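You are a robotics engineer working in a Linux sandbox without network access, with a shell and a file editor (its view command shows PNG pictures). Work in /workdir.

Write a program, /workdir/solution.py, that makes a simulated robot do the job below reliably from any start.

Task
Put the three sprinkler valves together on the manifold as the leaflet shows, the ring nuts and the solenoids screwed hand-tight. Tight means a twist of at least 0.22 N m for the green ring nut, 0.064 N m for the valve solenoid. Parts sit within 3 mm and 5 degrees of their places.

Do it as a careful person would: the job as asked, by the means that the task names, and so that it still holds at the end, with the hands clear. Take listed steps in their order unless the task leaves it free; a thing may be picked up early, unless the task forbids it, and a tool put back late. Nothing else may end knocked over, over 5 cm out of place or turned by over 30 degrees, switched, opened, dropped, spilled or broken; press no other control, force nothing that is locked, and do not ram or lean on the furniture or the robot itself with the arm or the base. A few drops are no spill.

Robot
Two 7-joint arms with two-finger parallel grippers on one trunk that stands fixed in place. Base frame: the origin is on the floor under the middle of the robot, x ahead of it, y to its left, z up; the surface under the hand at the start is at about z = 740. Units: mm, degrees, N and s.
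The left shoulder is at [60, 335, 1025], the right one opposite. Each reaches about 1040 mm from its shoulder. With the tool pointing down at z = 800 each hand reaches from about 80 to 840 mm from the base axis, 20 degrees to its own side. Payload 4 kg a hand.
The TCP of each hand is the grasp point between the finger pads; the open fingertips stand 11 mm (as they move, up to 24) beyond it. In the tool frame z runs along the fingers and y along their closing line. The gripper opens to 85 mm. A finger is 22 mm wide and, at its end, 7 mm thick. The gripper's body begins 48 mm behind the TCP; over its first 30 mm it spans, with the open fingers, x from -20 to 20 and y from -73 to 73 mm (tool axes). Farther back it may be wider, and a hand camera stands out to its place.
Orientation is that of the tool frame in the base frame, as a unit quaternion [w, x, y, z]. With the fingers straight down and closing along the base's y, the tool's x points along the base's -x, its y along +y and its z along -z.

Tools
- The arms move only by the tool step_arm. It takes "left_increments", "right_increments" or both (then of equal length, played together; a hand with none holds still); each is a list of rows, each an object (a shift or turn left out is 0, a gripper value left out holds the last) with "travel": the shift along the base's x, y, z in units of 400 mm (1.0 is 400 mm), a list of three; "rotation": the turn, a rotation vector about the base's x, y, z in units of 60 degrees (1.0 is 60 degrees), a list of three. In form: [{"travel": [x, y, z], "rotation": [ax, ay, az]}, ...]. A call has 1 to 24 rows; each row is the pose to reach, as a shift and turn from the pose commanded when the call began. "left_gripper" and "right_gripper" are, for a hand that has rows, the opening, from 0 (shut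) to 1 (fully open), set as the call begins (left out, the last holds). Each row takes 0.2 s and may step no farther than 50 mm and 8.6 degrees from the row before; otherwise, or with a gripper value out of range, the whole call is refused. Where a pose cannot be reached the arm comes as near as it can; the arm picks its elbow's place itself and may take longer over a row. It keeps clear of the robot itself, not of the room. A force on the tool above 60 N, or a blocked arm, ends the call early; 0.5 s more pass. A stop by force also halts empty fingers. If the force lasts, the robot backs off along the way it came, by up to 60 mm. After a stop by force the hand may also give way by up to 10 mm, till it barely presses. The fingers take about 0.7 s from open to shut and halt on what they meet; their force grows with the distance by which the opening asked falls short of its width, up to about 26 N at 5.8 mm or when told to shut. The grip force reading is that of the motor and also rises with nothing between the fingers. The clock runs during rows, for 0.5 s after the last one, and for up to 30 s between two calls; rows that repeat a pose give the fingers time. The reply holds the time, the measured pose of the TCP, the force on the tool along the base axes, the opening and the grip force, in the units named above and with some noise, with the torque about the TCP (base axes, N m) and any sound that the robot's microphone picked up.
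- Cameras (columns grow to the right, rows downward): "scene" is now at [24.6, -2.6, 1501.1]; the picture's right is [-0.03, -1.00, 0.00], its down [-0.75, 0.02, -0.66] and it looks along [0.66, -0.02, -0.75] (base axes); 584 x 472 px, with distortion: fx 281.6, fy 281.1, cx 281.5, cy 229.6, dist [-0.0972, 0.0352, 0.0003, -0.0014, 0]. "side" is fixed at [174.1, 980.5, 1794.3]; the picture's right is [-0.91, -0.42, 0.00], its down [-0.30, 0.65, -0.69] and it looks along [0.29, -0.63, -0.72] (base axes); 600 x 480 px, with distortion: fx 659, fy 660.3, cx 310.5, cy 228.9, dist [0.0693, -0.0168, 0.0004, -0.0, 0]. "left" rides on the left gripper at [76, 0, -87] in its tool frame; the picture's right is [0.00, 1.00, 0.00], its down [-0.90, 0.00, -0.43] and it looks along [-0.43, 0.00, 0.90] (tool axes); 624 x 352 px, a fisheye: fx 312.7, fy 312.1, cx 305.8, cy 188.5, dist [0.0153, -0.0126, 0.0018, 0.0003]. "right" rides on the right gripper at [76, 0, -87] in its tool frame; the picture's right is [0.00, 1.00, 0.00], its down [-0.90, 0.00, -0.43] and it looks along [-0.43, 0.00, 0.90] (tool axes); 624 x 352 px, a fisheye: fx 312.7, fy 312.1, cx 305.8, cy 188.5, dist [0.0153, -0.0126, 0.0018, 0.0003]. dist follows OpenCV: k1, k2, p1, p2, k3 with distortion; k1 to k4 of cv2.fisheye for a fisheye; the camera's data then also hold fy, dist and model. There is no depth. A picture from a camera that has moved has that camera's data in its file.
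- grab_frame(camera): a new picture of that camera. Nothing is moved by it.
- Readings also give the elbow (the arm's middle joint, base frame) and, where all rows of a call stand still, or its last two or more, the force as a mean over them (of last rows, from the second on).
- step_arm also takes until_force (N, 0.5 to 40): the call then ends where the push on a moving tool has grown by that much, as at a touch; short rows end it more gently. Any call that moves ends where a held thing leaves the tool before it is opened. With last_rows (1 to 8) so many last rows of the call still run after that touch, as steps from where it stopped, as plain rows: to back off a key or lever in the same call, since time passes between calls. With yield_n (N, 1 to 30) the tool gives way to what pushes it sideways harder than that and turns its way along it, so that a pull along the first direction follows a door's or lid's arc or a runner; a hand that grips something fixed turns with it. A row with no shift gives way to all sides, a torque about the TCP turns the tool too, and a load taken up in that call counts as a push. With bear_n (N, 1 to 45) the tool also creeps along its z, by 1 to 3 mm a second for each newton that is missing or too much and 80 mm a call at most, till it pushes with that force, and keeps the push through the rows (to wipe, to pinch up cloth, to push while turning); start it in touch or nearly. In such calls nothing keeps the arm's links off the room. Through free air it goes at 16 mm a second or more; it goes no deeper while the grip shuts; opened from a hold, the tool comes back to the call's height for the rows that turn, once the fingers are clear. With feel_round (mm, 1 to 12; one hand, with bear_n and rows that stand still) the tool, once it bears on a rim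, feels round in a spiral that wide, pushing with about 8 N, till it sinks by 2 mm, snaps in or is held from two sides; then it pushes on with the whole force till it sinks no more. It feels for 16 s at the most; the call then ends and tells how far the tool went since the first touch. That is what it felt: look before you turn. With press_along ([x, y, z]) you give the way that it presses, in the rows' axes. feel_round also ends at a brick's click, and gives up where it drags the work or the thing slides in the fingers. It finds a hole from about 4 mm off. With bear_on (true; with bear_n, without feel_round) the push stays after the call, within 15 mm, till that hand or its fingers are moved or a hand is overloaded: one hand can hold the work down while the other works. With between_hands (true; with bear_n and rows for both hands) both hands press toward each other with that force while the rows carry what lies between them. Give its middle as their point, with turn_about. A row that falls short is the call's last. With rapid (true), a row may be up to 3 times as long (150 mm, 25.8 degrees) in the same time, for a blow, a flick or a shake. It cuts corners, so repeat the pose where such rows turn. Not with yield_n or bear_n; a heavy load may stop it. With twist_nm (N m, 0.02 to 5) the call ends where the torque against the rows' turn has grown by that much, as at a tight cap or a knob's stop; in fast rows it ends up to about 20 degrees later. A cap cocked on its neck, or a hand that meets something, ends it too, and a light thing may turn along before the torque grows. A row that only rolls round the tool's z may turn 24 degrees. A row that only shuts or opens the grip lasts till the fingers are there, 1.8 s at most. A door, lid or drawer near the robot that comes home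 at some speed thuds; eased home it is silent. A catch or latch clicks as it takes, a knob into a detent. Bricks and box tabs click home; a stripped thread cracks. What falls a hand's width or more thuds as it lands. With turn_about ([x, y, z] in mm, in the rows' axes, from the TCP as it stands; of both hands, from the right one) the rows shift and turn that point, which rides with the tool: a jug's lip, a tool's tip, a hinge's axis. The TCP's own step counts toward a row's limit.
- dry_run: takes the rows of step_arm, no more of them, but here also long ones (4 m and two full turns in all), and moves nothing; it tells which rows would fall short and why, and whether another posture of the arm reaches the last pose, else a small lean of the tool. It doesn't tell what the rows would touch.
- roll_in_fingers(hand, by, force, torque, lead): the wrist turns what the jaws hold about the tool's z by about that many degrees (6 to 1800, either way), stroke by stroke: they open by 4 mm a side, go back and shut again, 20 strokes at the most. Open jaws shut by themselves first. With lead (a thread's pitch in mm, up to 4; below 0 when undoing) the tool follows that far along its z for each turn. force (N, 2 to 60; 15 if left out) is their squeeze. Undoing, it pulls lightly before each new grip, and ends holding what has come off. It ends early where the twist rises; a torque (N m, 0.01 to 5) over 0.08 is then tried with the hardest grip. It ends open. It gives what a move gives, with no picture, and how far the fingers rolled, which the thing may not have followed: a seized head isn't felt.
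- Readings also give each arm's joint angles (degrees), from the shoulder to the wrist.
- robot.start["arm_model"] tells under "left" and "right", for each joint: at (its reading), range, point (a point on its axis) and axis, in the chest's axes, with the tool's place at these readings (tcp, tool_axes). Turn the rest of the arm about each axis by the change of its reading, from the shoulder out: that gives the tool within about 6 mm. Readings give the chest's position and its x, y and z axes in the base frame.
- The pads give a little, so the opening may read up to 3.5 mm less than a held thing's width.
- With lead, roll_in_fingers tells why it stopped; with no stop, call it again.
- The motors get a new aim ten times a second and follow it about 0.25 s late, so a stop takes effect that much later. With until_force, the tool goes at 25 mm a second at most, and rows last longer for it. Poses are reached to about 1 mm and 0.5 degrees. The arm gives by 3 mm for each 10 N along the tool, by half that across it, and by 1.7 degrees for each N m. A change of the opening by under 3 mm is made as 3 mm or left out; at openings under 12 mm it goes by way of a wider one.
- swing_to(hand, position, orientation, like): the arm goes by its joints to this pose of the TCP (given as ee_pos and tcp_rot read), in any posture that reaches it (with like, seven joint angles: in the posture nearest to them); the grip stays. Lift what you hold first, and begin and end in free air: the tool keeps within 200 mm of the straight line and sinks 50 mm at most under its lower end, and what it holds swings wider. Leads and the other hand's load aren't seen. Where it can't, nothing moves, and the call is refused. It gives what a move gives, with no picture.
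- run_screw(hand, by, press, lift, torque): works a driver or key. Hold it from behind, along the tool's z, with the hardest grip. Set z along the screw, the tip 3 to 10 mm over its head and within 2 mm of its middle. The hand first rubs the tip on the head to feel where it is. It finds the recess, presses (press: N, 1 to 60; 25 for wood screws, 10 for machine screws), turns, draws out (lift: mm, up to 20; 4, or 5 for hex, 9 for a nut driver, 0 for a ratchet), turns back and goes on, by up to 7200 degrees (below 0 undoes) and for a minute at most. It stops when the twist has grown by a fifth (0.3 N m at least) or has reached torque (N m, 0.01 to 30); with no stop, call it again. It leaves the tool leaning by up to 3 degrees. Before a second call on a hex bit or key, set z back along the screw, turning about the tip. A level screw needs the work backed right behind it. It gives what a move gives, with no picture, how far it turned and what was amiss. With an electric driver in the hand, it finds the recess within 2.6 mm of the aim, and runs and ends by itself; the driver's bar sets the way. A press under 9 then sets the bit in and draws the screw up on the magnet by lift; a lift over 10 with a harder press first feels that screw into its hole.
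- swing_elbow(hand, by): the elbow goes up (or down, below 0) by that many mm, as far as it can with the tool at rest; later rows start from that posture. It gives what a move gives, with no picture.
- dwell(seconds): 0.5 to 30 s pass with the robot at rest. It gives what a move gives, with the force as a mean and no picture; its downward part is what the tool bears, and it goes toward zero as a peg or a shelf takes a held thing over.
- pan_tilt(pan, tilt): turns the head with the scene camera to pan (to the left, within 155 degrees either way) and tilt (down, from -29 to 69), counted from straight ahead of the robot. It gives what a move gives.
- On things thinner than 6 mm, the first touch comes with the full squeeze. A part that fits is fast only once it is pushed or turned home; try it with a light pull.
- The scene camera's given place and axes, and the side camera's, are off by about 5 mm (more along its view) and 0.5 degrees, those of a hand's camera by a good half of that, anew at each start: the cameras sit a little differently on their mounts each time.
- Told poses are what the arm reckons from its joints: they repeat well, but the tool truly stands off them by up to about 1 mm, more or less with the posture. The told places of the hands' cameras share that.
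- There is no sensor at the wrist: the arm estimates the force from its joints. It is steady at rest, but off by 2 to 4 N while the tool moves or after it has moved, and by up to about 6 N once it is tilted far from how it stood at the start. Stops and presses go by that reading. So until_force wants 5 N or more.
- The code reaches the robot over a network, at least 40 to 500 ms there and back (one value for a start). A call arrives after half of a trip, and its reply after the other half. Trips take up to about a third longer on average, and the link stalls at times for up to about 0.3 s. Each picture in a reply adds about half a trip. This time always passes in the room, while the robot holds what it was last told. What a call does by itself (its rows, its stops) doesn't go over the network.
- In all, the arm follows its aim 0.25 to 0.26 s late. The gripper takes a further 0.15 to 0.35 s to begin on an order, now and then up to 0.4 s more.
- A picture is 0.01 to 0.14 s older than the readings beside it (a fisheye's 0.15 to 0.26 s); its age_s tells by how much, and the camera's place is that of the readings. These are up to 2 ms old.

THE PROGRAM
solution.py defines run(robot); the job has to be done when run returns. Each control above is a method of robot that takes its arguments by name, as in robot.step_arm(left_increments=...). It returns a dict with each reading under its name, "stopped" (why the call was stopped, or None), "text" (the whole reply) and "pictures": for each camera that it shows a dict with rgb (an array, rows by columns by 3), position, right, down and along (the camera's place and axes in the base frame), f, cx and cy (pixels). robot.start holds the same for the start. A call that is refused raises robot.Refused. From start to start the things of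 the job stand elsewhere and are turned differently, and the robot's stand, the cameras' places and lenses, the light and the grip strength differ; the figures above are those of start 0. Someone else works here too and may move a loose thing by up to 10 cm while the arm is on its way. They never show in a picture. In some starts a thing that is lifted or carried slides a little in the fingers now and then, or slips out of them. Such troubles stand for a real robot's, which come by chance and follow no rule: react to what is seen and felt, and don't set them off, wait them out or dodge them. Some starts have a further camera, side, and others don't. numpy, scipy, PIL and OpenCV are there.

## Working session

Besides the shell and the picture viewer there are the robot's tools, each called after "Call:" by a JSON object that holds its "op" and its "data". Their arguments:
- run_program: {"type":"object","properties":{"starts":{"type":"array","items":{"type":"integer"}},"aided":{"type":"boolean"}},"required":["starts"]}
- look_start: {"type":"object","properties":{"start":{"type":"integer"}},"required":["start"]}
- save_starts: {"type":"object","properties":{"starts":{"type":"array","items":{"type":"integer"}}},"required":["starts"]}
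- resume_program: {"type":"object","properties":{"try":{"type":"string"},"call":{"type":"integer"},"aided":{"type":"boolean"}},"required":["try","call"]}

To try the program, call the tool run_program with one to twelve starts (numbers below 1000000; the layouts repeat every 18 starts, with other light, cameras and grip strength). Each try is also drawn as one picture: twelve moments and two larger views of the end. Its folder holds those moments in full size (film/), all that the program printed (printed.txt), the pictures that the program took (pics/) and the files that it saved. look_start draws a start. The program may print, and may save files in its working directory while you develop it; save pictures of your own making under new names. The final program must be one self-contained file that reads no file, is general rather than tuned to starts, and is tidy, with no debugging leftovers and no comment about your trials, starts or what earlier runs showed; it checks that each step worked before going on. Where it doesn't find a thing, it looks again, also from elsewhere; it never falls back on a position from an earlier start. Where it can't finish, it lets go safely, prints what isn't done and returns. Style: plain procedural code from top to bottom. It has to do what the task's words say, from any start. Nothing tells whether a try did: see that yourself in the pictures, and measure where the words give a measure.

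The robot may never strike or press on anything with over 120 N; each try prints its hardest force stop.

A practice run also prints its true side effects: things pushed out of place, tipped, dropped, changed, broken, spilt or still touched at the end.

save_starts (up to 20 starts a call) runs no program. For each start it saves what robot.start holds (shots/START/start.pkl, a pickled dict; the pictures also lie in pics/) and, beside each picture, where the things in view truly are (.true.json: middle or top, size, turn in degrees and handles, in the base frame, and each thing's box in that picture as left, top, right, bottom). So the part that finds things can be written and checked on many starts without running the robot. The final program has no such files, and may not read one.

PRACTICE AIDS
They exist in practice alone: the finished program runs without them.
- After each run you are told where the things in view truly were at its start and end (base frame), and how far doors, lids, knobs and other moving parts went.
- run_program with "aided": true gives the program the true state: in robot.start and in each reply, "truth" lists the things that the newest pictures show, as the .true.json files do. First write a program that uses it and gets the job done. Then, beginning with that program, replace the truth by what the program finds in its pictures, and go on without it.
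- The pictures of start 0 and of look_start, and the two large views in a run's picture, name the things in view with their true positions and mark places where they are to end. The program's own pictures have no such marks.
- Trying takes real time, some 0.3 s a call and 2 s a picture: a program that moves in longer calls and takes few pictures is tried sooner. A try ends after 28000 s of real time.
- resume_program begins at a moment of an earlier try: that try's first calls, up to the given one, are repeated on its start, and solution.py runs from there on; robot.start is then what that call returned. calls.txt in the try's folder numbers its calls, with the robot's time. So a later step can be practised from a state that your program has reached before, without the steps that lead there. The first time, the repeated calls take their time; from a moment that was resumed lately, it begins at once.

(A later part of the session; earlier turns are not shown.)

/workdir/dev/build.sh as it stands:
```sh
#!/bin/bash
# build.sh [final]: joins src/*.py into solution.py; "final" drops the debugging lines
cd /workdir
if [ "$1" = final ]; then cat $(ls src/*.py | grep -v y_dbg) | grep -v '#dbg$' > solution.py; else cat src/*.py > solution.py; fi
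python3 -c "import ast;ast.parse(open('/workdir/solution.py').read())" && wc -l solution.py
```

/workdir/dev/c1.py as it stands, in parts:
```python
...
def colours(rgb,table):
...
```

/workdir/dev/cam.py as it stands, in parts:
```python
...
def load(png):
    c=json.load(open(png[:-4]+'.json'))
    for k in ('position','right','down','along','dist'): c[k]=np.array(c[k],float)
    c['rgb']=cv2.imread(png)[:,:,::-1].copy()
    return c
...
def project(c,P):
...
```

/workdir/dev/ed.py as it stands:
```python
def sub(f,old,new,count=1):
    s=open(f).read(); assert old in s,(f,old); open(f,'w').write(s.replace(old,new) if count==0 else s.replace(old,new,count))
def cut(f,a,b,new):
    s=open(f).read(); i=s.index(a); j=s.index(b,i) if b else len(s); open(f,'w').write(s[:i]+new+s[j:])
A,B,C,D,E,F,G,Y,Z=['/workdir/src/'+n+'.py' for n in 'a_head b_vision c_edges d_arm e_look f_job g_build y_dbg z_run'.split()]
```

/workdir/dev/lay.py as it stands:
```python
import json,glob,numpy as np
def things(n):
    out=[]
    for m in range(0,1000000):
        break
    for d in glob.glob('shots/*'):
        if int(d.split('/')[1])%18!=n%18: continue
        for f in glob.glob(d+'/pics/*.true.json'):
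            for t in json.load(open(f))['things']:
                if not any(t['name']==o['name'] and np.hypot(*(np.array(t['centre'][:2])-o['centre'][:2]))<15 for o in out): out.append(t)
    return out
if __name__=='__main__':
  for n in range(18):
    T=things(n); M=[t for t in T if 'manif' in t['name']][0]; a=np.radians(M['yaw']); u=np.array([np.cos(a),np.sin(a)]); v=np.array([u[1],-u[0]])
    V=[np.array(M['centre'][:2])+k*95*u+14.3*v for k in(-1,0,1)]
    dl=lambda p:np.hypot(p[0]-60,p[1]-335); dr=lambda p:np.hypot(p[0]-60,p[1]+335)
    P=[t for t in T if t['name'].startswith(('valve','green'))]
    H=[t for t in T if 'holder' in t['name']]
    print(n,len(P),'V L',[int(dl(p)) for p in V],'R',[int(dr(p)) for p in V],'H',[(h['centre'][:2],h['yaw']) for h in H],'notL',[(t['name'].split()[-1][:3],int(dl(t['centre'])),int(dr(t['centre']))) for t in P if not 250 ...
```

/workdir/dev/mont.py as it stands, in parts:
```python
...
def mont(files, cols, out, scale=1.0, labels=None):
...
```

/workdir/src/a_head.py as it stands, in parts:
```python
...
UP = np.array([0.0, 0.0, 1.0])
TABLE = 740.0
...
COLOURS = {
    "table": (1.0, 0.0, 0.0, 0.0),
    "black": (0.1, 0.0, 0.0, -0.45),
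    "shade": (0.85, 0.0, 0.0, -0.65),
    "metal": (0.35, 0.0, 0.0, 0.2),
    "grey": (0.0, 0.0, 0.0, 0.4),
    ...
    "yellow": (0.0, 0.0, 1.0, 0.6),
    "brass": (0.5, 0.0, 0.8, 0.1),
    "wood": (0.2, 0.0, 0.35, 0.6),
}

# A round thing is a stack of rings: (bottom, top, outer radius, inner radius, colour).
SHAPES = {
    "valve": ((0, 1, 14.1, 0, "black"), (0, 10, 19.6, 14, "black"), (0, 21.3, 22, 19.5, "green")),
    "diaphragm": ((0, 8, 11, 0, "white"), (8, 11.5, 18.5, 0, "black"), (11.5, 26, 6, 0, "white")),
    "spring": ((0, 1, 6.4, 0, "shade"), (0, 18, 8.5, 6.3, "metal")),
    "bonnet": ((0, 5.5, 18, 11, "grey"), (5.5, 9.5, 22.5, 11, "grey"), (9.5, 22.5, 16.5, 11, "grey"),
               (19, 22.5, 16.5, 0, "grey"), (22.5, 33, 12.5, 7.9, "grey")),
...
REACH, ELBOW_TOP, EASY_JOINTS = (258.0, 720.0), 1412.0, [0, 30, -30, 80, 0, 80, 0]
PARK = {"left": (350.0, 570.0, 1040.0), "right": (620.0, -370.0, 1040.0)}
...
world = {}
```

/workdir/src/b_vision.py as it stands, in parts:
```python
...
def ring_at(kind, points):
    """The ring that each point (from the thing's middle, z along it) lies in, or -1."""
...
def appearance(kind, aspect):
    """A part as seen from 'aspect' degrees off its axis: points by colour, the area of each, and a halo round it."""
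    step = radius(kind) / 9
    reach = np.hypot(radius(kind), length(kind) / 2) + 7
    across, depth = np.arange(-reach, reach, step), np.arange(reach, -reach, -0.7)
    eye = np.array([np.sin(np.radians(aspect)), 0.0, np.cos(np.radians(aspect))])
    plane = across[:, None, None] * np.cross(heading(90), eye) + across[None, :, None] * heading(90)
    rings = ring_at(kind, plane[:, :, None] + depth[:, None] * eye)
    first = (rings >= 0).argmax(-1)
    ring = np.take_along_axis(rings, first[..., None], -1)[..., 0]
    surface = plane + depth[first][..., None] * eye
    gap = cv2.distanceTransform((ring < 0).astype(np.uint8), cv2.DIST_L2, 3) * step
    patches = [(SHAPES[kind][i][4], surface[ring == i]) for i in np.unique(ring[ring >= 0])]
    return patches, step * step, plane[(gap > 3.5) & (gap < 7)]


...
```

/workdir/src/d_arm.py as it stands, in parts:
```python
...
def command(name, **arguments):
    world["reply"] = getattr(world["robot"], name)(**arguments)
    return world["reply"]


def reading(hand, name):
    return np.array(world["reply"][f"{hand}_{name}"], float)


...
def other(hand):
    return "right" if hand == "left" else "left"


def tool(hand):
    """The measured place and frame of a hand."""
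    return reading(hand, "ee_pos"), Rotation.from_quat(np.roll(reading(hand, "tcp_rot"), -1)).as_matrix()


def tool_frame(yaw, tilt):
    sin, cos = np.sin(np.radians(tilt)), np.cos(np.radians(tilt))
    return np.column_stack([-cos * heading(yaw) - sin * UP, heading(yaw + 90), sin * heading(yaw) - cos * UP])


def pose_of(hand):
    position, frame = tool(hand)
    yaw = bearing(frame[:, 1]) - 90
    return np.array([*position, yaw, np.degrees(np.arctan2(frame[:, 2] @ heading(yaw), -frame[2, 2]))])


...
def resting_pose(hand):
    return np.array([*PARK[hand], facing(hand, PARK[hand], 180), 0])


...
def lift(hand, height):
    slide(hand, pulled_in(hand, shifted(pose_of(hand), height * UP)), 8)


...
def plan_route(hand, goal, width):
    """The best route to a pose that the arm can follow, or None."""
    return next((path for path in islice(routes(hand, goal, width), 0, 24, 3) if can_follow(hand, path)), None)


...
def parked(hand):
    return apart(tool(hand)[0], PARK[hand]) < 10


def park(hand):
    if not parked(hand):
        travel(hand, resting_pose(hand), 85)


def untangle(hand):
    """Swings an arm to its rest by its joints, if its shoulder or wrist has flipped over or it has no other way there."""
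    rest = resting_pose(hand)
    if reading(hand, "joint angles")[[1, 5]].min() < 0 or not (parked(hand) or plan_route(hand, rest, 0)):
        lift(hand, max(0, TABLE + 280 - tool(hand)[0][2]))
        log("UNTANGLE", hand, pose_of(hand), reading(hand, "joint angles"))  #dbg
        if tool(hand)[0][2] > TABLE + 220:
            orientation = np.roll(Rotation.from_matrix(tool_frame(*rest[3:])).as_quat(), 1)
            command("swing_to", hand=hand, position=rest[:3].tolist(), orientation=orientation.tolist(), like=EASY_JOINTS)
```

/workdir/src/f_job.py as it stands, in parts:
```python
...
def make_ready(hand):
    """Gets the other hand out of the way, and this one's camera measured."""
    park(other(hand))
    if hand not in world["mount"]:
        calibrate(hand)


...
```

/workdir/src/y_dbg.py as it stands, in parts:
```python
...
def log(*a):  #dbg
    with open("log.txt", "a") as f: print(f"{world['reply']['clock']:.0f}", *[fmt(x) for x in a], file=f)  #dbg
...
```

```bash
cd /workdir; python3 - <<'E'
exec(open('/workdir/dev/ed.py').read())
sub(B,'''    patches = [(SHAPES[kind][i][4], surface[ring == i]) for i in np.unique(ring[ring >= 0])]
''','''    colours = np.array([shape[4] for shape in SHAPES[kind]] + [None])[ring]
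    for colour, mirrored in MIRRORING.items():
        colours[(colours == colour) & (abs(eye[2]) > 0.7) & (ring_at(kind, surface + np.sign(eye[2]) * UP) >= 0)] = mirrored
    patches = [(colour, surface[colours == colour]) for colour in COLOURS if np.any(colours == colour)]
''')
sub(A,'''    "brass": (0.5, 0.0, 0.8, 0.1),
    "wood": (0.2, 0.0, 0.35, 0.6),
}
''','''    "amber": (0.9, 0.0, 0.9, 0.0),
    "brass": (0.5, 0.0, 0.8, 0.1),
    "wood": (0.2, 0.0, 0.35, 0.6),
}
# Glossy walls that are seen from above mirror the table.
MIRRORING = {"black": "shade", "yellow": "amber"}
''')
E
OMP_NUM_THREADS=1 python3 dev/stand.py v
```

```text
0 220 0 Counter({'sol0': 77}) [0.5, 0.64, 0.72]
0 220 1 Counter({'sol0': 77}) [0.5, 0.64, 0.72]
220 400 0 Counter({'sol0': 23}) [0.29, 0.42, 0.56]
220 400 1 Counter({'sol0': 23}) [0.29, 0.42, 0.56]
400 600 0 Counter({'sol0': 26, 'none': 1}) [0.33, 0.54, 0.71]
400 600 1 Counter({'sol0': 26, 'none': 1}) [0.33, 0.54, 0.71]
('032_start168/view043.pkl', 453, 64, [('none', -0.15, 1.0), ('none', -0.15, 1.0)])
```

```bash
cd /workdir; export OMP_NUM_THREADS=1; (UPSET="solenoid" timeout 560 python3 dev/recall.py v 032_start153 032_start156 032_start158 029_start146 > /tmp/r1.txt 2>&1 &) ; UPSET="diaphragm spring bonnet nut solenoid" timeout 560 python3 dev/recall.py v 032_start160 032_start168 029_start148 > /tmp/r2.txt 2>&1; cat /tmp/r1.txt /tmp/r2.txt | cut -c1-220
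```

```text
FALSE 032_start153/view001.pkl spring [352.2 302.7 749. ] 0.66 644 []
miss 032_start153/view009.pkl solenoid [ 354. -236.  754.] 402 []
miss 032_start153/view010.pkl solenoid [280. 265. 754.] 317 [('solenoid', np.float64(0.52))]
FALSE 032_start153/view013.pkl diaphragm [319.  -98.5 753. ] 0.28 247 ['valve bonnet']
FALSE 032_start153/view027.pkl spring [345.8 304.4 749. ] 0.37 336 []
miss 032_start153/view030.pkl solenoid [ 354. -236.  754.] 401 [('solenoid', np.float64(0.45))]
miss 032_start153/view037.pkl solenoid [280. 265. 754.] 426 []
FALSE 032_start153/view051.pkl solenoid [ 806.1 -440.5  754. ] 0.66 362 []
FALSE 032_start156/view001.pkl spring [362.2 258.8 749. ] 0.38 609 []
miss 032_start156/view013.pkl spring [446. 487. 749.] 269 []
miss 032_start156/view015.pkl spring [687. 130. 749.] 292 []
miss 032_start156/view055.pkl solenoid [453.  -2. 754.] 262 []
FALSE 032_start158/view001.pkl spring [409.7 161.4 749. ] 0.82 535 []
miss 032_start158/view009.pkl bonnet [ 650. -168.  756.] 430 []
FALSE 032_start158/view088.pkl spring [504.1 361.3 749. ] 0.73 665 []
FALSE 029_start146/view001.pkl spring [398.1 166.4 749. ] 0.68 539 []
FALSE 029_start146/view002.pkl spring [504.9 358.  749. ] 0.65 682 []
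miss 029_start146/view009.pkl solenoid [400. 353. 754.] 422 []
miss 029_start146/view012.pkl nut [ 572. -199.  749.] 445 [('nut', np.float64(0.78))]
FALSE 029_start146/view025.pkl spring [323.2 325.2 749. ] 0.75 440 []
miss 029_start146/view027.pkl solenoid [400. 353. 754.] 416 []
FALSE 029_start146/view035.pkl bonnet [672.2 -68.2 756.5] 0.67 569 ['valve bonnet']
miss 029_start146/view055.pkl spring [421. 532. 749.] 266 []
FALSE 029_start146/view066.pkl spring [618.3 156.7 749. ] 0.77 285 []
FALSE 029_start146/view070.pkl spring [676.  -35.3 749. ] 0.46 259 []
[(('bonnet', np.False_), [58, 59]), (('bonnet', np.True_), [28, 28]), (('diaphragm', np.False_), [46, 46]), (('diaphragm', np.True_), [25, 25]), (('nut', np.False_), [45, 46]), (('nut', np.True_), [29, 29]), (('solenoid'
miss 032_start160/view013.pkl spring [265. 321. 749.] 283 []
FALSE 032_start160/view018.pkl spring [361.6  40.3 748.5] 0.35 377 ['valve solenoid']
FALSE 032_start168/view002.pkl spring [479.2  14.9 748.5] 1.5 487 ['green ring nut']
FALSE 029_start148/view003.pkl diaphragm [456.9 -52.  753.1] 0.49 419 ['valve bonnet']
FALSE 029_start148/view040.pkl bonnet [880.9 712.9 756.5] 0.62 253 []
FALSE 029_start148/view047.pkl diaphragm [ 337.2 -190.3  757. ] 0.39 405 ['green ring nut']
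[(('bonnet', np.False_), [48, 48]), (('bonnet', np.True_), [12, 12]), (('diaphragm', np.False_), [44, 44]), (('diaphragm', np.True_), [20, 20]), (('nut', np.False_), [34, 34]), (('nut', np.True_), [16, 16]), (('solenoid'
```

```bash
cd /workdir; sed -n 160,186p runs/032_start150/log.txt | cut -c1-260; echo; sed -n 316,336p runs/032_start153/log.txt | cut -c1-260; grep -c UNTANGLE runs/032_*/log.txt | grep -v ":0"; grep -h " J \[" runs/032_*/log.txt | python3 -c "
import sys,re,numpy as np
J={'left':[],'right':[]}
for l in sys.stdin:
    J[l.split()[2]].append([float(x) for x in re.search(r'J \[([^\]]*)\]',l).group(1).split()])
for h in J: a=np.array(J[h]); print(h,len(a),a.min(0),a.max(0),(a[:,1]<0).sum())
"
```

```text
232 lowered [601.7 149.4 816.5] short 0.00 lateral [-0.28 -0.31]
233 step left 4 {left_gripper: 0.55} [ 601.3  149.1  836.2 -195.1   -0. ] w 46.80 F [1.  0.7 0.4] J [ 11  48 -13  76  11  58 -11]  
235 step left 6 {} [ 601.3  149.2  866.1 -194.9   -0.2] w 46.80 F [ 0.8 -0.4  0.9] J [ 12  45 -13  74  11  62 -11]  
238 step left 9 {} [ 569.5  157.9  902.9 -195.1   -0. ] w 46.80 F [ 0.7 -0.2 -0.2] J [ 10  39 -14  79  10  63 -11]  
238 VIEW 24 left
238 on valve 0 bonnet [602.1 149.  816.5] [ 0.33 -0.41  0.  ] share 0.68
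238 presence bonnet 0.59
238 ===== build nut 0
238 CHOICE nut [622.7 -90.1 749. ] left [622.7 -90.1 763.7 150.    0. ] True 0.01
245 step left 19 {left_gripper: 0.92} [ 597.2  -75.1  834.  -209.9    0.1] w 78.80 F [ 1.  -0.1  0. ] J [ 32  62 -14  43  12  75 -12]  
245 VIEW 25 left
245   guess nut [620.5 -88.6 749. ] lean 0.00 share 0.50 fit 569.63
245 measured nut [620.5 -88.6 749. ] lean 0.00 0.00 like 0.76 TRUTH d=[-0.54 -0.42  0.  ] tilt 0
245 GRASP nut left [620.5 -88.6 763.7 150.    0. ] True cost 0.00 opening 78.40
248 step left 9 {left_gripper: 0.92} [ 620.2  -88.5  806.  -209.9    0.1] w 78.80 F [0.2 0.9 1.1] J [ 33  69 -13  33  12  79 -11]  
253 step left 23 {until_force: 7} [ 620.9  -88.3  763.4 -210.3   -0.1] w 78.80 F [0.4 0.8 1. ] J [ 33  72 -13  35  13  74 -11]  
255 step left 4 {left_gripper: 0.00} [ 620.9  -88.3  763.7 -210.3   -0.1] w 58.70 F [0.3 0.7 0.9] J [ 33  72 -13  35  13  74 -11]  
257 step left 6 {} [ 620.5  -88.6  793.1 -210.3   -0.1] w 58.70 F [ 1.3  0.6 -0.2] J [ 34  70 -13  34  12  77 -11]  
262 step left 21 {} [ 563.5  159.6  879.4 -195.1    0. ] w 58.70 F [ 0.7  0.7 -0.6] J [ 11  40 -14  82  10  59 -12]  
262 VIEW 26 left
262 held nut shift -0.00 TRUTH in tool d=[-0.39 -0.26  0.7 ] tilt 0
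262 on valve 0 bonnet [602.2 148.8 816.5] [ 0.52 -0.55  0.  ] share 0.69
264 step left 6 {} [ 602.1  149.5  869.3 -195.1    0. ] w 58.70 F [0.5 0.8 0. ] J [ 12  45 -13  73  10  62 -11]  
266 step left 5 {} [ 602.5  148.2  861.  -195.1    0. ] w 58.70 F [-0.1  1.2 -0.1] J [ 12  46 -13  74  10  62 -11]  
270 step left 23 {until_force: 7} [ 602.8  148.9  827.4 -194.8   -0.6] w 58.30 F [0.6 0.3 0.7] J [ 12  48 -12  76  11  56 -11] stopped in row 20 (left hand): the force on the tool changed by as much as was asked; the commanded pose now lies on the row's line, 
270 lowered [602.2 148.8 812. ] short 0.70 lateral [0.39 0.13]
321 rolled [602.7 149.9 823.1 -14.9   0.3] [ -3.5  56.1 -45.   75.5  40.8  64.5 149. ] None fingers rolled: 720.0 | strokes: 5

618 step left 14 {} [ 572.1   21.5  999.2 -177.1   -0.1] w 44.40 F [-0.4  1.6 -0.9] J [ 29  43  -4  52   3  85 -35]  
618 VIEW 38 left
618 manifold {at: [558.3  21.3   0. ], yaw: -89.39, fit: 0.68}
618 on valve 0 solenoid [555.3 116.3 848.5] [-1.97 -0.    0.  ] share 0.69
618 on valve 1 valve [558.2  21.1 795.4] [-0.12 -0.16  0.  ] share 0.65
618 on valve 2 valve [560.1 -73.4 795.4] [0.83 0.31 0.  ] share 0.58
618 ===== build diaphragm 1
618 CHOICE diaphragm [508.9 361.7 753. ] left [508.9 361.7 780.5 210.    0. ] True 0.03
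625 step left 22 {left_gripper: 0.38} [ 483.6  346.9  930.3 -150.     0.3] w 32.30 F [-1.2  1.5 -0.9] J [  0  23   5 101  -3  57 -25]  
627 step left 6 {left_gripper: 0.38} [ 482.7  346.7  837.6 -150.     0.1] w 32.30 F [-0.6  1.3 -1.5] J [  0  31   4 108  -3  41 -24]  
627 VIEW 39 left
627   guess diaphragm [509.2 361.9 753. ] lean 0.00 share 0.92 fit 244.70
627 measured diaphragm [509.2 361.9 753. ] lean 0.00 0.00 like 0.98 TRUTH d=[-0.2   0.08  0.  ] tilt 0
627 GRASP diaphragm left [509.2 361.9 780.5 210.    0. ] True cost 0.01 opening 32.10
630 step left 8 {left_gripper: 0.38} [ 509.7  362.4  822.5 -150.     0.1] w 32.30 F [-0.9  0.3 -1.9] J [ -2  35   4 103  -4  42 -22]  
636 step left 23 {until_force: 7} [ 509.1  361.7  780.5 -150.    -0.3] w 32.30 F [-0.4  1.2 -0.3] J [ -1  40   4 106  -4  35 -22]  
637 step left 4 {left_gripper: 0.00} [ 509.2  361.7  780.6 -150.    -0.3] w 12.00 F [-0.3  1.2  0. ] J [ -1  40   4 106  -4  35 -22]  
639 step left 6 {} [ 509.8  361.6  810.7 -150.    -0.3] w 12.00 F [-1.8  0.9 -2.5] J [ -1  36   4 104  -4  39 -22]  
644 step left 22 {} [ 518.1   31.6  928.4 -194.9   -0.3] w 12.00 F [-0.8 -0.3  0.8] J [ 28  38  -9  75   6  67 -22]  
646 step left 5 {} [ 519.4   32.   868.3 -195.3   -0.4] w 12.00 F [-3.4  3.2 -3. ] J [ 28  42  -8  80   7  59 -23]  
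646 VIEW 40 left
runs/032_start150/log.txt:1
runs/032_start153/log.txt:1
runs/032_start171/log.txt:1
left 4253 [ -93.  -67.  -77.   24.  -82.    8. -146.] [174.  87. 152. 140.  66. 102. 172.] 47
right 599 [ -25.  -40.  -63.   26.  -73. -106. -170.] [163.  96. 138. 134. 164. 103. 149.] 5
```

```bash
cd /workdir; sed -n 195,345p runs/032_start159/log.txt | grep -v "guess\|  part\|elbow" | cut -c1-200 | grep -v "step left [0-9]* {}" | head -100
```

```text
272 VIEW 27 left
272 held nut shift -0.00 TRUTH in tool d=[-5.23  0.08  5.99] tilt 1
272 on valve 0 bonnet [439.  268.6 816.5] [-6.98 -1.25  0.  ] share 0.66
276 VIEW 28 left
276 manifold {at: [418.7 177.7   0. ], yaw: -104.19, fit: 0.79}
276 on valve 0 bonnet [436.4 269.8 816.5] [-5.57  0.02  0.  ] share 0.84
276 on valve 1 valve [416.6 177.1 795.4] [-2.15 -0.64  0.  ] share 0.66
276 on valve 2 valve [399.   83.5 795.4] [ 3.54 -2.12  0.  ] share 0.47
282 VIEW 29 left
282 held nut shift -3.60 TRUTH in tool d=[-5.22  0.09  9.61] tilt 0
282 on valve 0 bonnet [439.3 269.1 816.5] [ 2.92 -0.71  0.  ] share 0.64
287 step left 23 {until_force: 7} [ 438.5  269.7  848.  -180.    -0. ] w 58.00 F [-1.2  1.2  1.5] J [  9  26   0 115   0  39  -9] stopped in row 8 (left hand): the force on the tool changed by as much
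289 step left 20 {until_force: 7} [ 439.2  268.2  847.2 -180.    -0. ] w 58.00 F [-1.6  1.2 -2.1] J [  9  26   0 115   0  39  -9] stopped in row 4 (left hand): the force on the tool changed by as much
289 lowered [438.2 269.1 812. ] short 24.00 lateral [ 0.71 -0.89]
293 VIEW 30 left
293 held nut shift -0.00 TRUTH in tool d=[-4.41  0.11  5.49] tilt 8
293 on valve 0 bonnet [439.  268.9 816.5] [-0.39 -0.18  0.  ] share 0.67
300 step left 23 {until_force: 7} [ 439.1  269.8  845.1 -180.    -0.3] w 58.00 F [-2.1 -1.1  0.5] J [  9  26   0 115   0  38  -9] stopped in row 11 (left hand): the force on the tool changed by as muc
302 step left 17 {until_force: 7} [ 440.   269.7  843.7 -180.     0.5] w 58.00 F [-1.1  0.5  1.2] J [  8  27   0 114   0  39  -8] stopped in row 5 (left hand): the force on the tool changed by as much
302 lowered [439. 270. 812.] short 16.90 lateral [ 0.79 -0.31]
306 VIEW 31 left
306 held nut shift 6.00 TRUTH in tool d=[-4.28  0.   -0.3 ] tilt 17
306 on valve 0 bonnet [438.8 269.2 816.5] [-0.16  0.3   0.  ] share 0.68
314 step left 23 {until_force: 7} [ 439.5  268.5  843.5 -179.9    0. ] w 58.00 F [-0.3  1.6  2.1] J [  9  27   0 115   0  38  -9] stopped in row 14 (left hand): the force on the tool changed by as muc
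315 step left 13 {until_force: 7} [ 439.5  268.1  843.4 -180.    -0.1] w 58.00 F [1.2 1.5 0.9] J [ 10  27   0 115   0  38 -10] stopped in row 4 (left hand): the force on the tool changed by as much as
315 lowered [438.8 268.1 812. ] short 10.60 lateral [ 0.45 -0.01]
317 TROUBLE the nut does not go into its place
317 ===== build nut 0
317 SET DOWN nut [480.2 548.1 770.3 210.    0.1] lean 0.00 (474.88, 0.01, 36.23, 183.10, 1333.41)
326 step left 17 {until_force: 7} [ 480.9  548.7  770.6 -150.2   -0.1] w 58.00 F [1.1 2.1 0.4] J [-23  43   8 101  -9  37   6] stopped in row 14 (left hand): the force on the tool changed by as much a
328 step left 4 {left_gripper: 0.87} [ 480.9  548.7  770.6 -150.2   -0.1] w 74.40 F [1.4 2.3 0. ] J [-23  43   8 101  -9  37   6]  
330 CHOICE nut [480. 548. 749.] left [480.  548.  763.7 210.    0. ] True 0.00
334 step left 9 {left_gripper: 0.92} [ 455.3  533.2  834.  -149.7   -0.1] w 78.50 F [1.2 0.1 0.5] J [-21  34   9 104  -7  43   4]  
334 VIEW 32 left
334 measured nut [475.1 544.6 749. ] lean 0.00 0.00 like 0.78 TRUTH d=[0.89 1.43 0.  ] tilt 0
334 GRASP nut left [475.1 544.6 763.7 210.    0. ] True cost 0.00 opening 78.40
338 step left 8 {left_gripper: 0.92} [ 474.7  543.9  805.7 -149.8    0.3] w 78.50 F [-0.7  0.4  0.9] J [-22  39   9 101  -8  41   4]  
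343 step left 23 {until_force: 7} [ 475.2  545.   764.  -150.3   -0.2] w 78.50 F [-1.1 -0.2 -0.1] J [-23  43   7 102  -9  35   6]  
345 step left 4 {left_gripper: 0.00} [ 475.3  545.   764.1 -150.3   -0.2] w 58.00 F [-1.2 -0.3 -0.1] J [-23  43   7 102  -9  35   6]  
352 VIEW 33 left
352 held nut shift -0.00 TRUTH in tool d=[0.61 0.46 0.2 ] tilt 0
352 on valve 0 bonnet [438.7 269.  816.5] [-0.14 -0.2   0.  ] share 0.68
360 step left 23 {until_force: 7} [ 438.2  268.2  828.1 -180.1   -0.2] w 58.00 F [0.5 1.1 0.9] J [  8  29  -1 116   0  35  -9] stopped in row 19 (left hand): the force on the tool changed by as much a
360 lowered [438.7 269.  812. ] short 1.00 lateral [-0.83 -0.81]
410 rolled [439.6 269.7 823.7  -0.2   0.1] [-26.3  40.7 -51.2 115.1  44.2  45.6 129.1] None fingers rolled: 720.0 | strokes: 5
417 VIEW 34 left
417 on valve 0 nut [439.  270.1 805. ] [0.33 1.12 0.  ] share 0.38
417 presence nut 0.99
422 step left 22 {left_gripper: 0.87} [ 440.9  279.9  883.8 -133.3   -0.2] w 75.60 F [-0.6  0.8 -0.6] J [  9  22   3 113  -2  45 -52]  
426 step left 15 {left_gripper: 0.87} [438.1 268.6 844.8 -60.2  -0.1] w 75.60 F [-0.4  2.2 -0.1] J [  24   27   20  116  -14   40 -114]  
430 step left 16 {until_force: 7} [438.9 269.  819.5 -59.7  -0.1] w 75.10 F [-0.4  1.6  2.9] J [  23   30   19  117  -16   35 -113]  
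432 step left 4 {left_gripper: 0.00} [438.9 269.4 819.9 -59.7   0.4] w 58.80 F [-1.4 -0.2  5.4] J [  22   30   18  117  -17   35 -112]  
433 step left 4 {bear_n: 12} [439.  269.4 819.9 -59.7   0.4] w 58.80 F [-3.2  0.1 13.2] J [  22   30   18  117  -17   35 -112]  
439 step left 24 {bear_n: 12, twist_nm: 0.35} [ 439.2  269.5  819.6 -102.5    0.2] w 58.80 F [-1.3  1.3 10.6] J [ 14  30   7 116  -6  35 -80]  
439 twist nut 42.76 z 819.60 [-0.22  0.14  0.15] 
444 step left 24 {bear_n: 12, twist_nm: 0.35} [ 439.4  269.5  819.2 -145.6   -0. ] w 58.80 F [-4.   0.6 13.6] J [  5  30  -5 116   4  34 -48]  
444 twist nut 43.06 z 819.20 [0.08 0.05 0.24] 
450 step left 24 {bear_n: 12, twist_nm: 0.35} [ 440.   269.1  818.7 -189.1   -0.2] w 58.80 F [-0.7  0.  12.3] J [ -3  31 -16 116  15  35 -15]  
450 twist nut 43.50 z 818.70 [-0.02  0.16  0.  ] 
457 step left 24 {bear_n: 12, twist_nm: 0.35} [ 440.2  269.3  817.6 -232.3    0.2] w 58.80 F [-1.1  2.   8.8] J [-11  34 -28 116  26  37  18]  
457 twist nut 43.25 z 817.60 [-0.21  0.02  0.09] 
460 step left 24 {bear_n: 12, twist_nm: 0.35} [ 440.1  269.3  817.5 -243.3    0.1] w 58.80 F [ 2.1 -0.3  1.6] J [-13  34 -31 116  29  37  26] stopped in row 7 (left hand): the torque grew by the amoun
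460 twist nut 11.03 z 817.50 [-0.18  0.23  0.09] stopped in row 7 (left hand): the torque grew by the amount 
467 step left 24 {bear_n: 12, twist_nm: 0.35} [ 440.2  268.4  815.3 -252.4   -0. ] w 58.00 F [-2.3  1.1  3.7] J [-14  35 -33 116  31  38  33] stopped in row 18 (left hand): the torque grew by the amou
467 twist nut 9.09 z 815.30 [-0.25 -0.09 -0.05] stopped in row 18 (left hand): the torque grew by the amount
469 step left 4 {left_gripper: 0.87} [ 440.   268.4  815.2 -252.4    0.1] w 74.40 F [-0.5  1.3  1.3] J [-14  35 -33 116  31  38  33]  
476 VIEW 35 left
476 manifold {at: [417.9 177.9   0. ], yaw: -101.37, fit: 0.78}
476 on valve 0 bonnet [436.5 269.4 816.5] [-0.11 -1.63  0.  ] share 0.65
476 on valve 1 valve [416.6 176.6 795.4] [-1.37 -1.26  0.  ] share 0.65
476 on valve 2 valve [395.8  84.3 795.4] [-3.44 -0.45  0.  ] share 0.63
476 ===== build solenoid 0
476 CHOICE solenoid [306.1 489.  754. ] left [ 319.1  496.5  767.8 -150.    40. ] True 20.24
484 step left 22 {left_gripper: 0.56} [ 280.6  473.9  954.1 -149.7   -0.3] w 47.20 F [-0.5  1.4  1. ] J [-40   1  -7 124   0  54   3]  
486 step left 7 {left_gripper: 0.56} [ 280.5  474.2  838.7 -149.7    0.1] w 47.20 F [-0.7  1.   1.5] J [-40  17  -8 136   6  27  -3]  
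486 VIEW 36 left
486 measured solenoid [310.1 483.2 754. ] lean 90.00 32.14 like 0.66 TRUTH d=[0.87 0.83 0.  ] tilt 90
486 GRASP solenoid left [ 322.9  491.2  767.8 -147.9   40. ] True cost 20.21 opening 47.60
490 step left 13 {left_gripper: 0.56} [ 322.7  491.4  810.1 -147.8   40. ] w 47.20 F [-1.4  2.3  0.8] J [-36  50  -6  94   3  77  -4]  
496 step left 23 {until_force: 7} [ 323.   491.6  767.6 -147.8   39.9] w 47.20 F [0.  2.  1.6] J [-35  54  -5  94   3  72  -4]  
498 step left 4 {left_gripper: 0.00} [ 323.   491.6  767.7 -147.8   39.9] w 27.60 F [-0.2  2.1  1.9] J [-35  54  -5  94   3  72  -4]  
500 SET DOWN solenoid [425.1 631.9 779.4 120.  -50.1] lean 0.00 (561.71, 41.15, 75.53, 31.35, 1227.35)
512 step left 17 {until_force: 7} [ 425.4  632.1  779.  -239.9  -49.7] w 27.60 F [0.2 1.2 1. ] J [-69  62  -9  80 -34  72 143] stopped in row 15 (left hand): the force on the tool changed by as much a
514 step left 4 {left_gripper: 0.51} [ 425.4  632.1  779.  -239.9  -49.7] w 43.60 F [0.2 1.2 0.7] J [-69  62  -9  80 -34  72 143]  
516 CHOICE solenoid [432.  620.  763.5] left [432.  620.  779.7 150.    0. ] True 0.36
521 step left 15 {left_gripper: 0.56} [ 406.3  634.9  848.4 -209.9   -0.1] w 47.50 F [0.6 2.2 0.1] J [-30  34  17 100 -13  48  84]  
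521 VIEW 37 left
521 measured solenoid [432.  620.5 763.5] lean 0.00 0.00 like 0.40 TRUTH d=[ 1.01  0.54 -0.5 ] tilt 0
521 GRASP solenoid left [432.  620.5 779.7 150.    0. ] True cost 1.00 opening 47.60
525 step left 9 {left_gripper: 0.56} [ 431.8  620.5  822.  -209.9   -0.4] w 47.50 F [1.1 0.7 0.2] J [-26  38  18 100 -16  45  83]  
530 step left 23 {until_force: 7} [ 432.6  620.2  780.  -209.9    0.3] w 47.50 F [0.9 1.1 0.5] J [-27  42  16 101 -17  39  83]  
532 step left 4 {left_gripper: 0.00} [ 432.6  620.3  780.1 -209.9    0.3] w 27.60 F [1.  1.  0.7] J [-27  42  16 101 -17  39  83]  
539 VIEW 38 left
539 held solenoid shift -0.00 TRUTH in tool d=[ 1.08 -0.5   0.19] tilt 0
539 on valve 0 bonnet [439.  268.7 816.5] [ 2.43 -0.92  0.  ] share 0.55
545 step left 12 {until_force: 7} [ 439.3  268.1  869.3 -240.1    0.2] w 27.60 F [ 1.3 -0.3  0.5] J [ 14  24   7 114  -4  43  55] stopped in row 8 (left hand): the force on the tool changed by as much
545 lowered [439.  268.7 852.5] short 0.20 lateral [-0.03 -0.06]
593 rolled [439.4 268.  867.5  59.7   0.7] [-15.6  29.  -35.  112.2  23.7  46.2  87.3] None fingers rolled: 600.0 | strokes: 5
598 VIEW 39 left
598 on valve 0 solenoid [439.4 268.7 848.5] [0.36 0.02 0.  ] share 0.66
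```

```bash
cd /workdir; for r in runs/032_*; do python3 - $r <<'E'
import sys,re
L=open(sys.argv[1]+'/log.txt').read().split('\n')
prev={'left':None,'right':None}; flipped={'left':False,'right':False}
for i,l in enumerate(L):
    m=re.search(r'step (\w+) .* J \[([^\]]*)\]',l)
    if 'UNTANGLE' in l: print(sys.argv[1][-3:],l[:150])
    if not m: continue
    h=m.group(1); J=[float(x) for x in m.group(2).split()]
    bad=J[1]<0 or abs(J[2])>100 or J[5]<0
    if bad and not flipped[h]:
        print(sys.argv[1][-3:],'FLIP')
        for k in [x for x in range(max(0,i-8),i+3) if h in L[x] and 'VIEW' not in L[x]][-6:]: print('     ',re.sub(r'w \S+ F \[[^\]]*\]','',L[k])[:170])
    flipped[h]=bad
E
done
```

```text
150 FLIP
      21 step left 22 {left_gripper: 1.00} [ 399.3  130.3 1101.3 -211.2    0.1]  J [163 -17 119  85  15  86 -12]  
      22 step left 5 {left_gripper: 1.00} [ 400.1  129.6 1059.8 -211.2    0.1]  J [161 -20 116  92  18  80 -16]  
150 185 UNTANGLE left [ 569.9  157.5 1020.4 -195.1    0. ] [170.  -41.2 124.5  67.6  32.9  86.6 -24.7]
153 FLIP
      0 elbow right [ 184.8 -550.1 1360.9] 1442.78
      7 step right 22 {right_gripper: 1.00} [ 384.9 -229.9 1076.6 -145.4    0.1]  J [141  -5 122  98   5  79  15]  
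      8 step right 6 {right_gripper: 1.00} [ 380.1 -220.1 1059.9 -160.2   -0.2]  J [142  -6 121 101   5  76  -2]  
153 333 UNTANGLE right [ 620.2 -369.8 1039.8 -183.3   -0.5] [154.6 -40.1 137.4  58.8  26.   89.  -13.3]
171 FLIP
      1336 step right 23 {until_force: 7} [264.4 176.3 769.2 -74.6  25.2]  J [ 69  66 -15  54  25  85  20]  
      1337 step right 4 {right_gripper: 0.00} [264.4 176.4 769.4 -74.7  25.1]  J [ 69  66 -15  54  25  85  20]  
      1339 step right 6 {} [264.5 176.4 799.8 -74.7  25.1]  J [ 69  64 -15  53  24  88  21]  
      1344 step right 19 {} [455.5 340.7 794.3 -90.  -65. ]  J [ 16  86 -63  79  24  -2  55]  
      1344 elbow right [ 465.7 -225.  1057. ] 1188.36
      1352 step right 17 {until_force: 7} [456.  340.5 773.5 -89.9 -65.4]  J [ 38  70 -11  79  67 -40 -26] stopped in row 16 (right hand): the force on the tool changed by as m
171 1725 UNTANGLE right [ 619.9 -369.9 1039.6 -183.6    0.1] [   8.2   37.1   26.7   57.5  164.3  -88.6 -169.5]
```

```bash
cd /workdir; python3 - <<'E'
exec(open('/workdir/dev/ed.py').read())
s=open(D).read()
i=s.index('def untangle(hand):')
s=s[:i]+'''def flipped(hand):
    """Whether an arm has flipped over at its shoulder or at its wrist."""
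    return reading(hand, "joint angles")[[1, 5]].min() < 0


def untangle(hand):
    """Lifts a hand and swings its arm by the joints into an easy posture at its rest."""
    lift(hand, max(0, TABLE + 280 - tool(hand)[0][2]))
    log("UNTANGLE", hand, pose_of(hand), reading(hand, "joint angles"))  #dbg
    if tool(hand)[0][2] > TABLE + 220:
        orientation = np.roll(Rotation.from_matrix(tool_frame(*resting_pose(hand)[3:])).as_quat(), 1)
        command("swing_to", hand=hand, position=list(PARK[hand]), orientation=orientation.tolist(), like=EASY_JOINTS)
'''
open(D,'w').write(s)
sub(G,'''        untangle(hand)
    if held:''','''        if flipped(hand) or not (parked(hand) or plan_route(hand, resting_pose(hand), 0)):
            untangle(hand)
    if held:''')
sub(F,'''    park(other(hand))
    if hand not in world["mount"]:''','''    park(other(hand))
    if flipped(hand):
        untangle(hand)
    if hand not in world["mount"]:''')
E
cat > /tmp/a.py <<'E'
exec(open('/workdir/dev/ups.py').read().split("\nif __name__")[0])
v=load('/workdir/runs/032_start153/view051.pkl'); a=pic(v); p=project(v,np.array([806.1,-440.5,754])); cv2.circle(a,tuple(int(x) for x in p),22,(0,255,255),1)
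v=load('/workdir/runs/029_start148/view040.pkl'); b=pic(v); p=project(v,np.array([880.9,712.9,756.5])); cv2.circle(b,tuple(int(x) for x in p),32,(0,255,255),1)
mont([a,b],2,'dev/m1.png',1)
E
python3 /tmp/a.py
```

```text
(no output)
```

View /workdir/dev/m1.png

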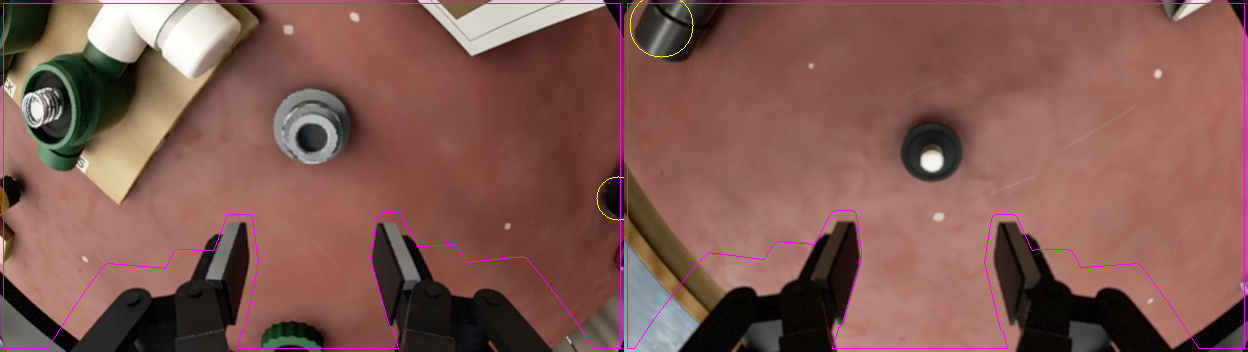

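```bash
cd /workdir; bash dev/build.sh; cp -r src dev/src_033; timeout 500 python3 dev/fake.py "[1,6]" 2>&1 | tail -8
```

```text
1642 solution.py
All three valves are built, and their ring nuts and solenoids are tight.
1 sim 1442 cpu 38 diaL sprL bonL nutL solL* >168e188 solL33[9] >17e201 solL diaL diaL sprL sprL bonL bonR*-22 bonL nutL nutR* nutL solL*15 >162e196 solL40[8] >71e267 solL solR*20[5] >367e189 solL-45[9] >15e201 solL
All three valves are built, and their ring nuts and solenoids are tight.
6 sim 1342 cpu 33 diaL sprL bonL nutL solL40[8] >290e231 solL diaL diaL sprL sprL bonL bonL nutL nutR* nutL solL*[8] >102e176 solL40[8] >24e200 solL solL*[11] >240e173 solL40[8] >14e183 solL
```

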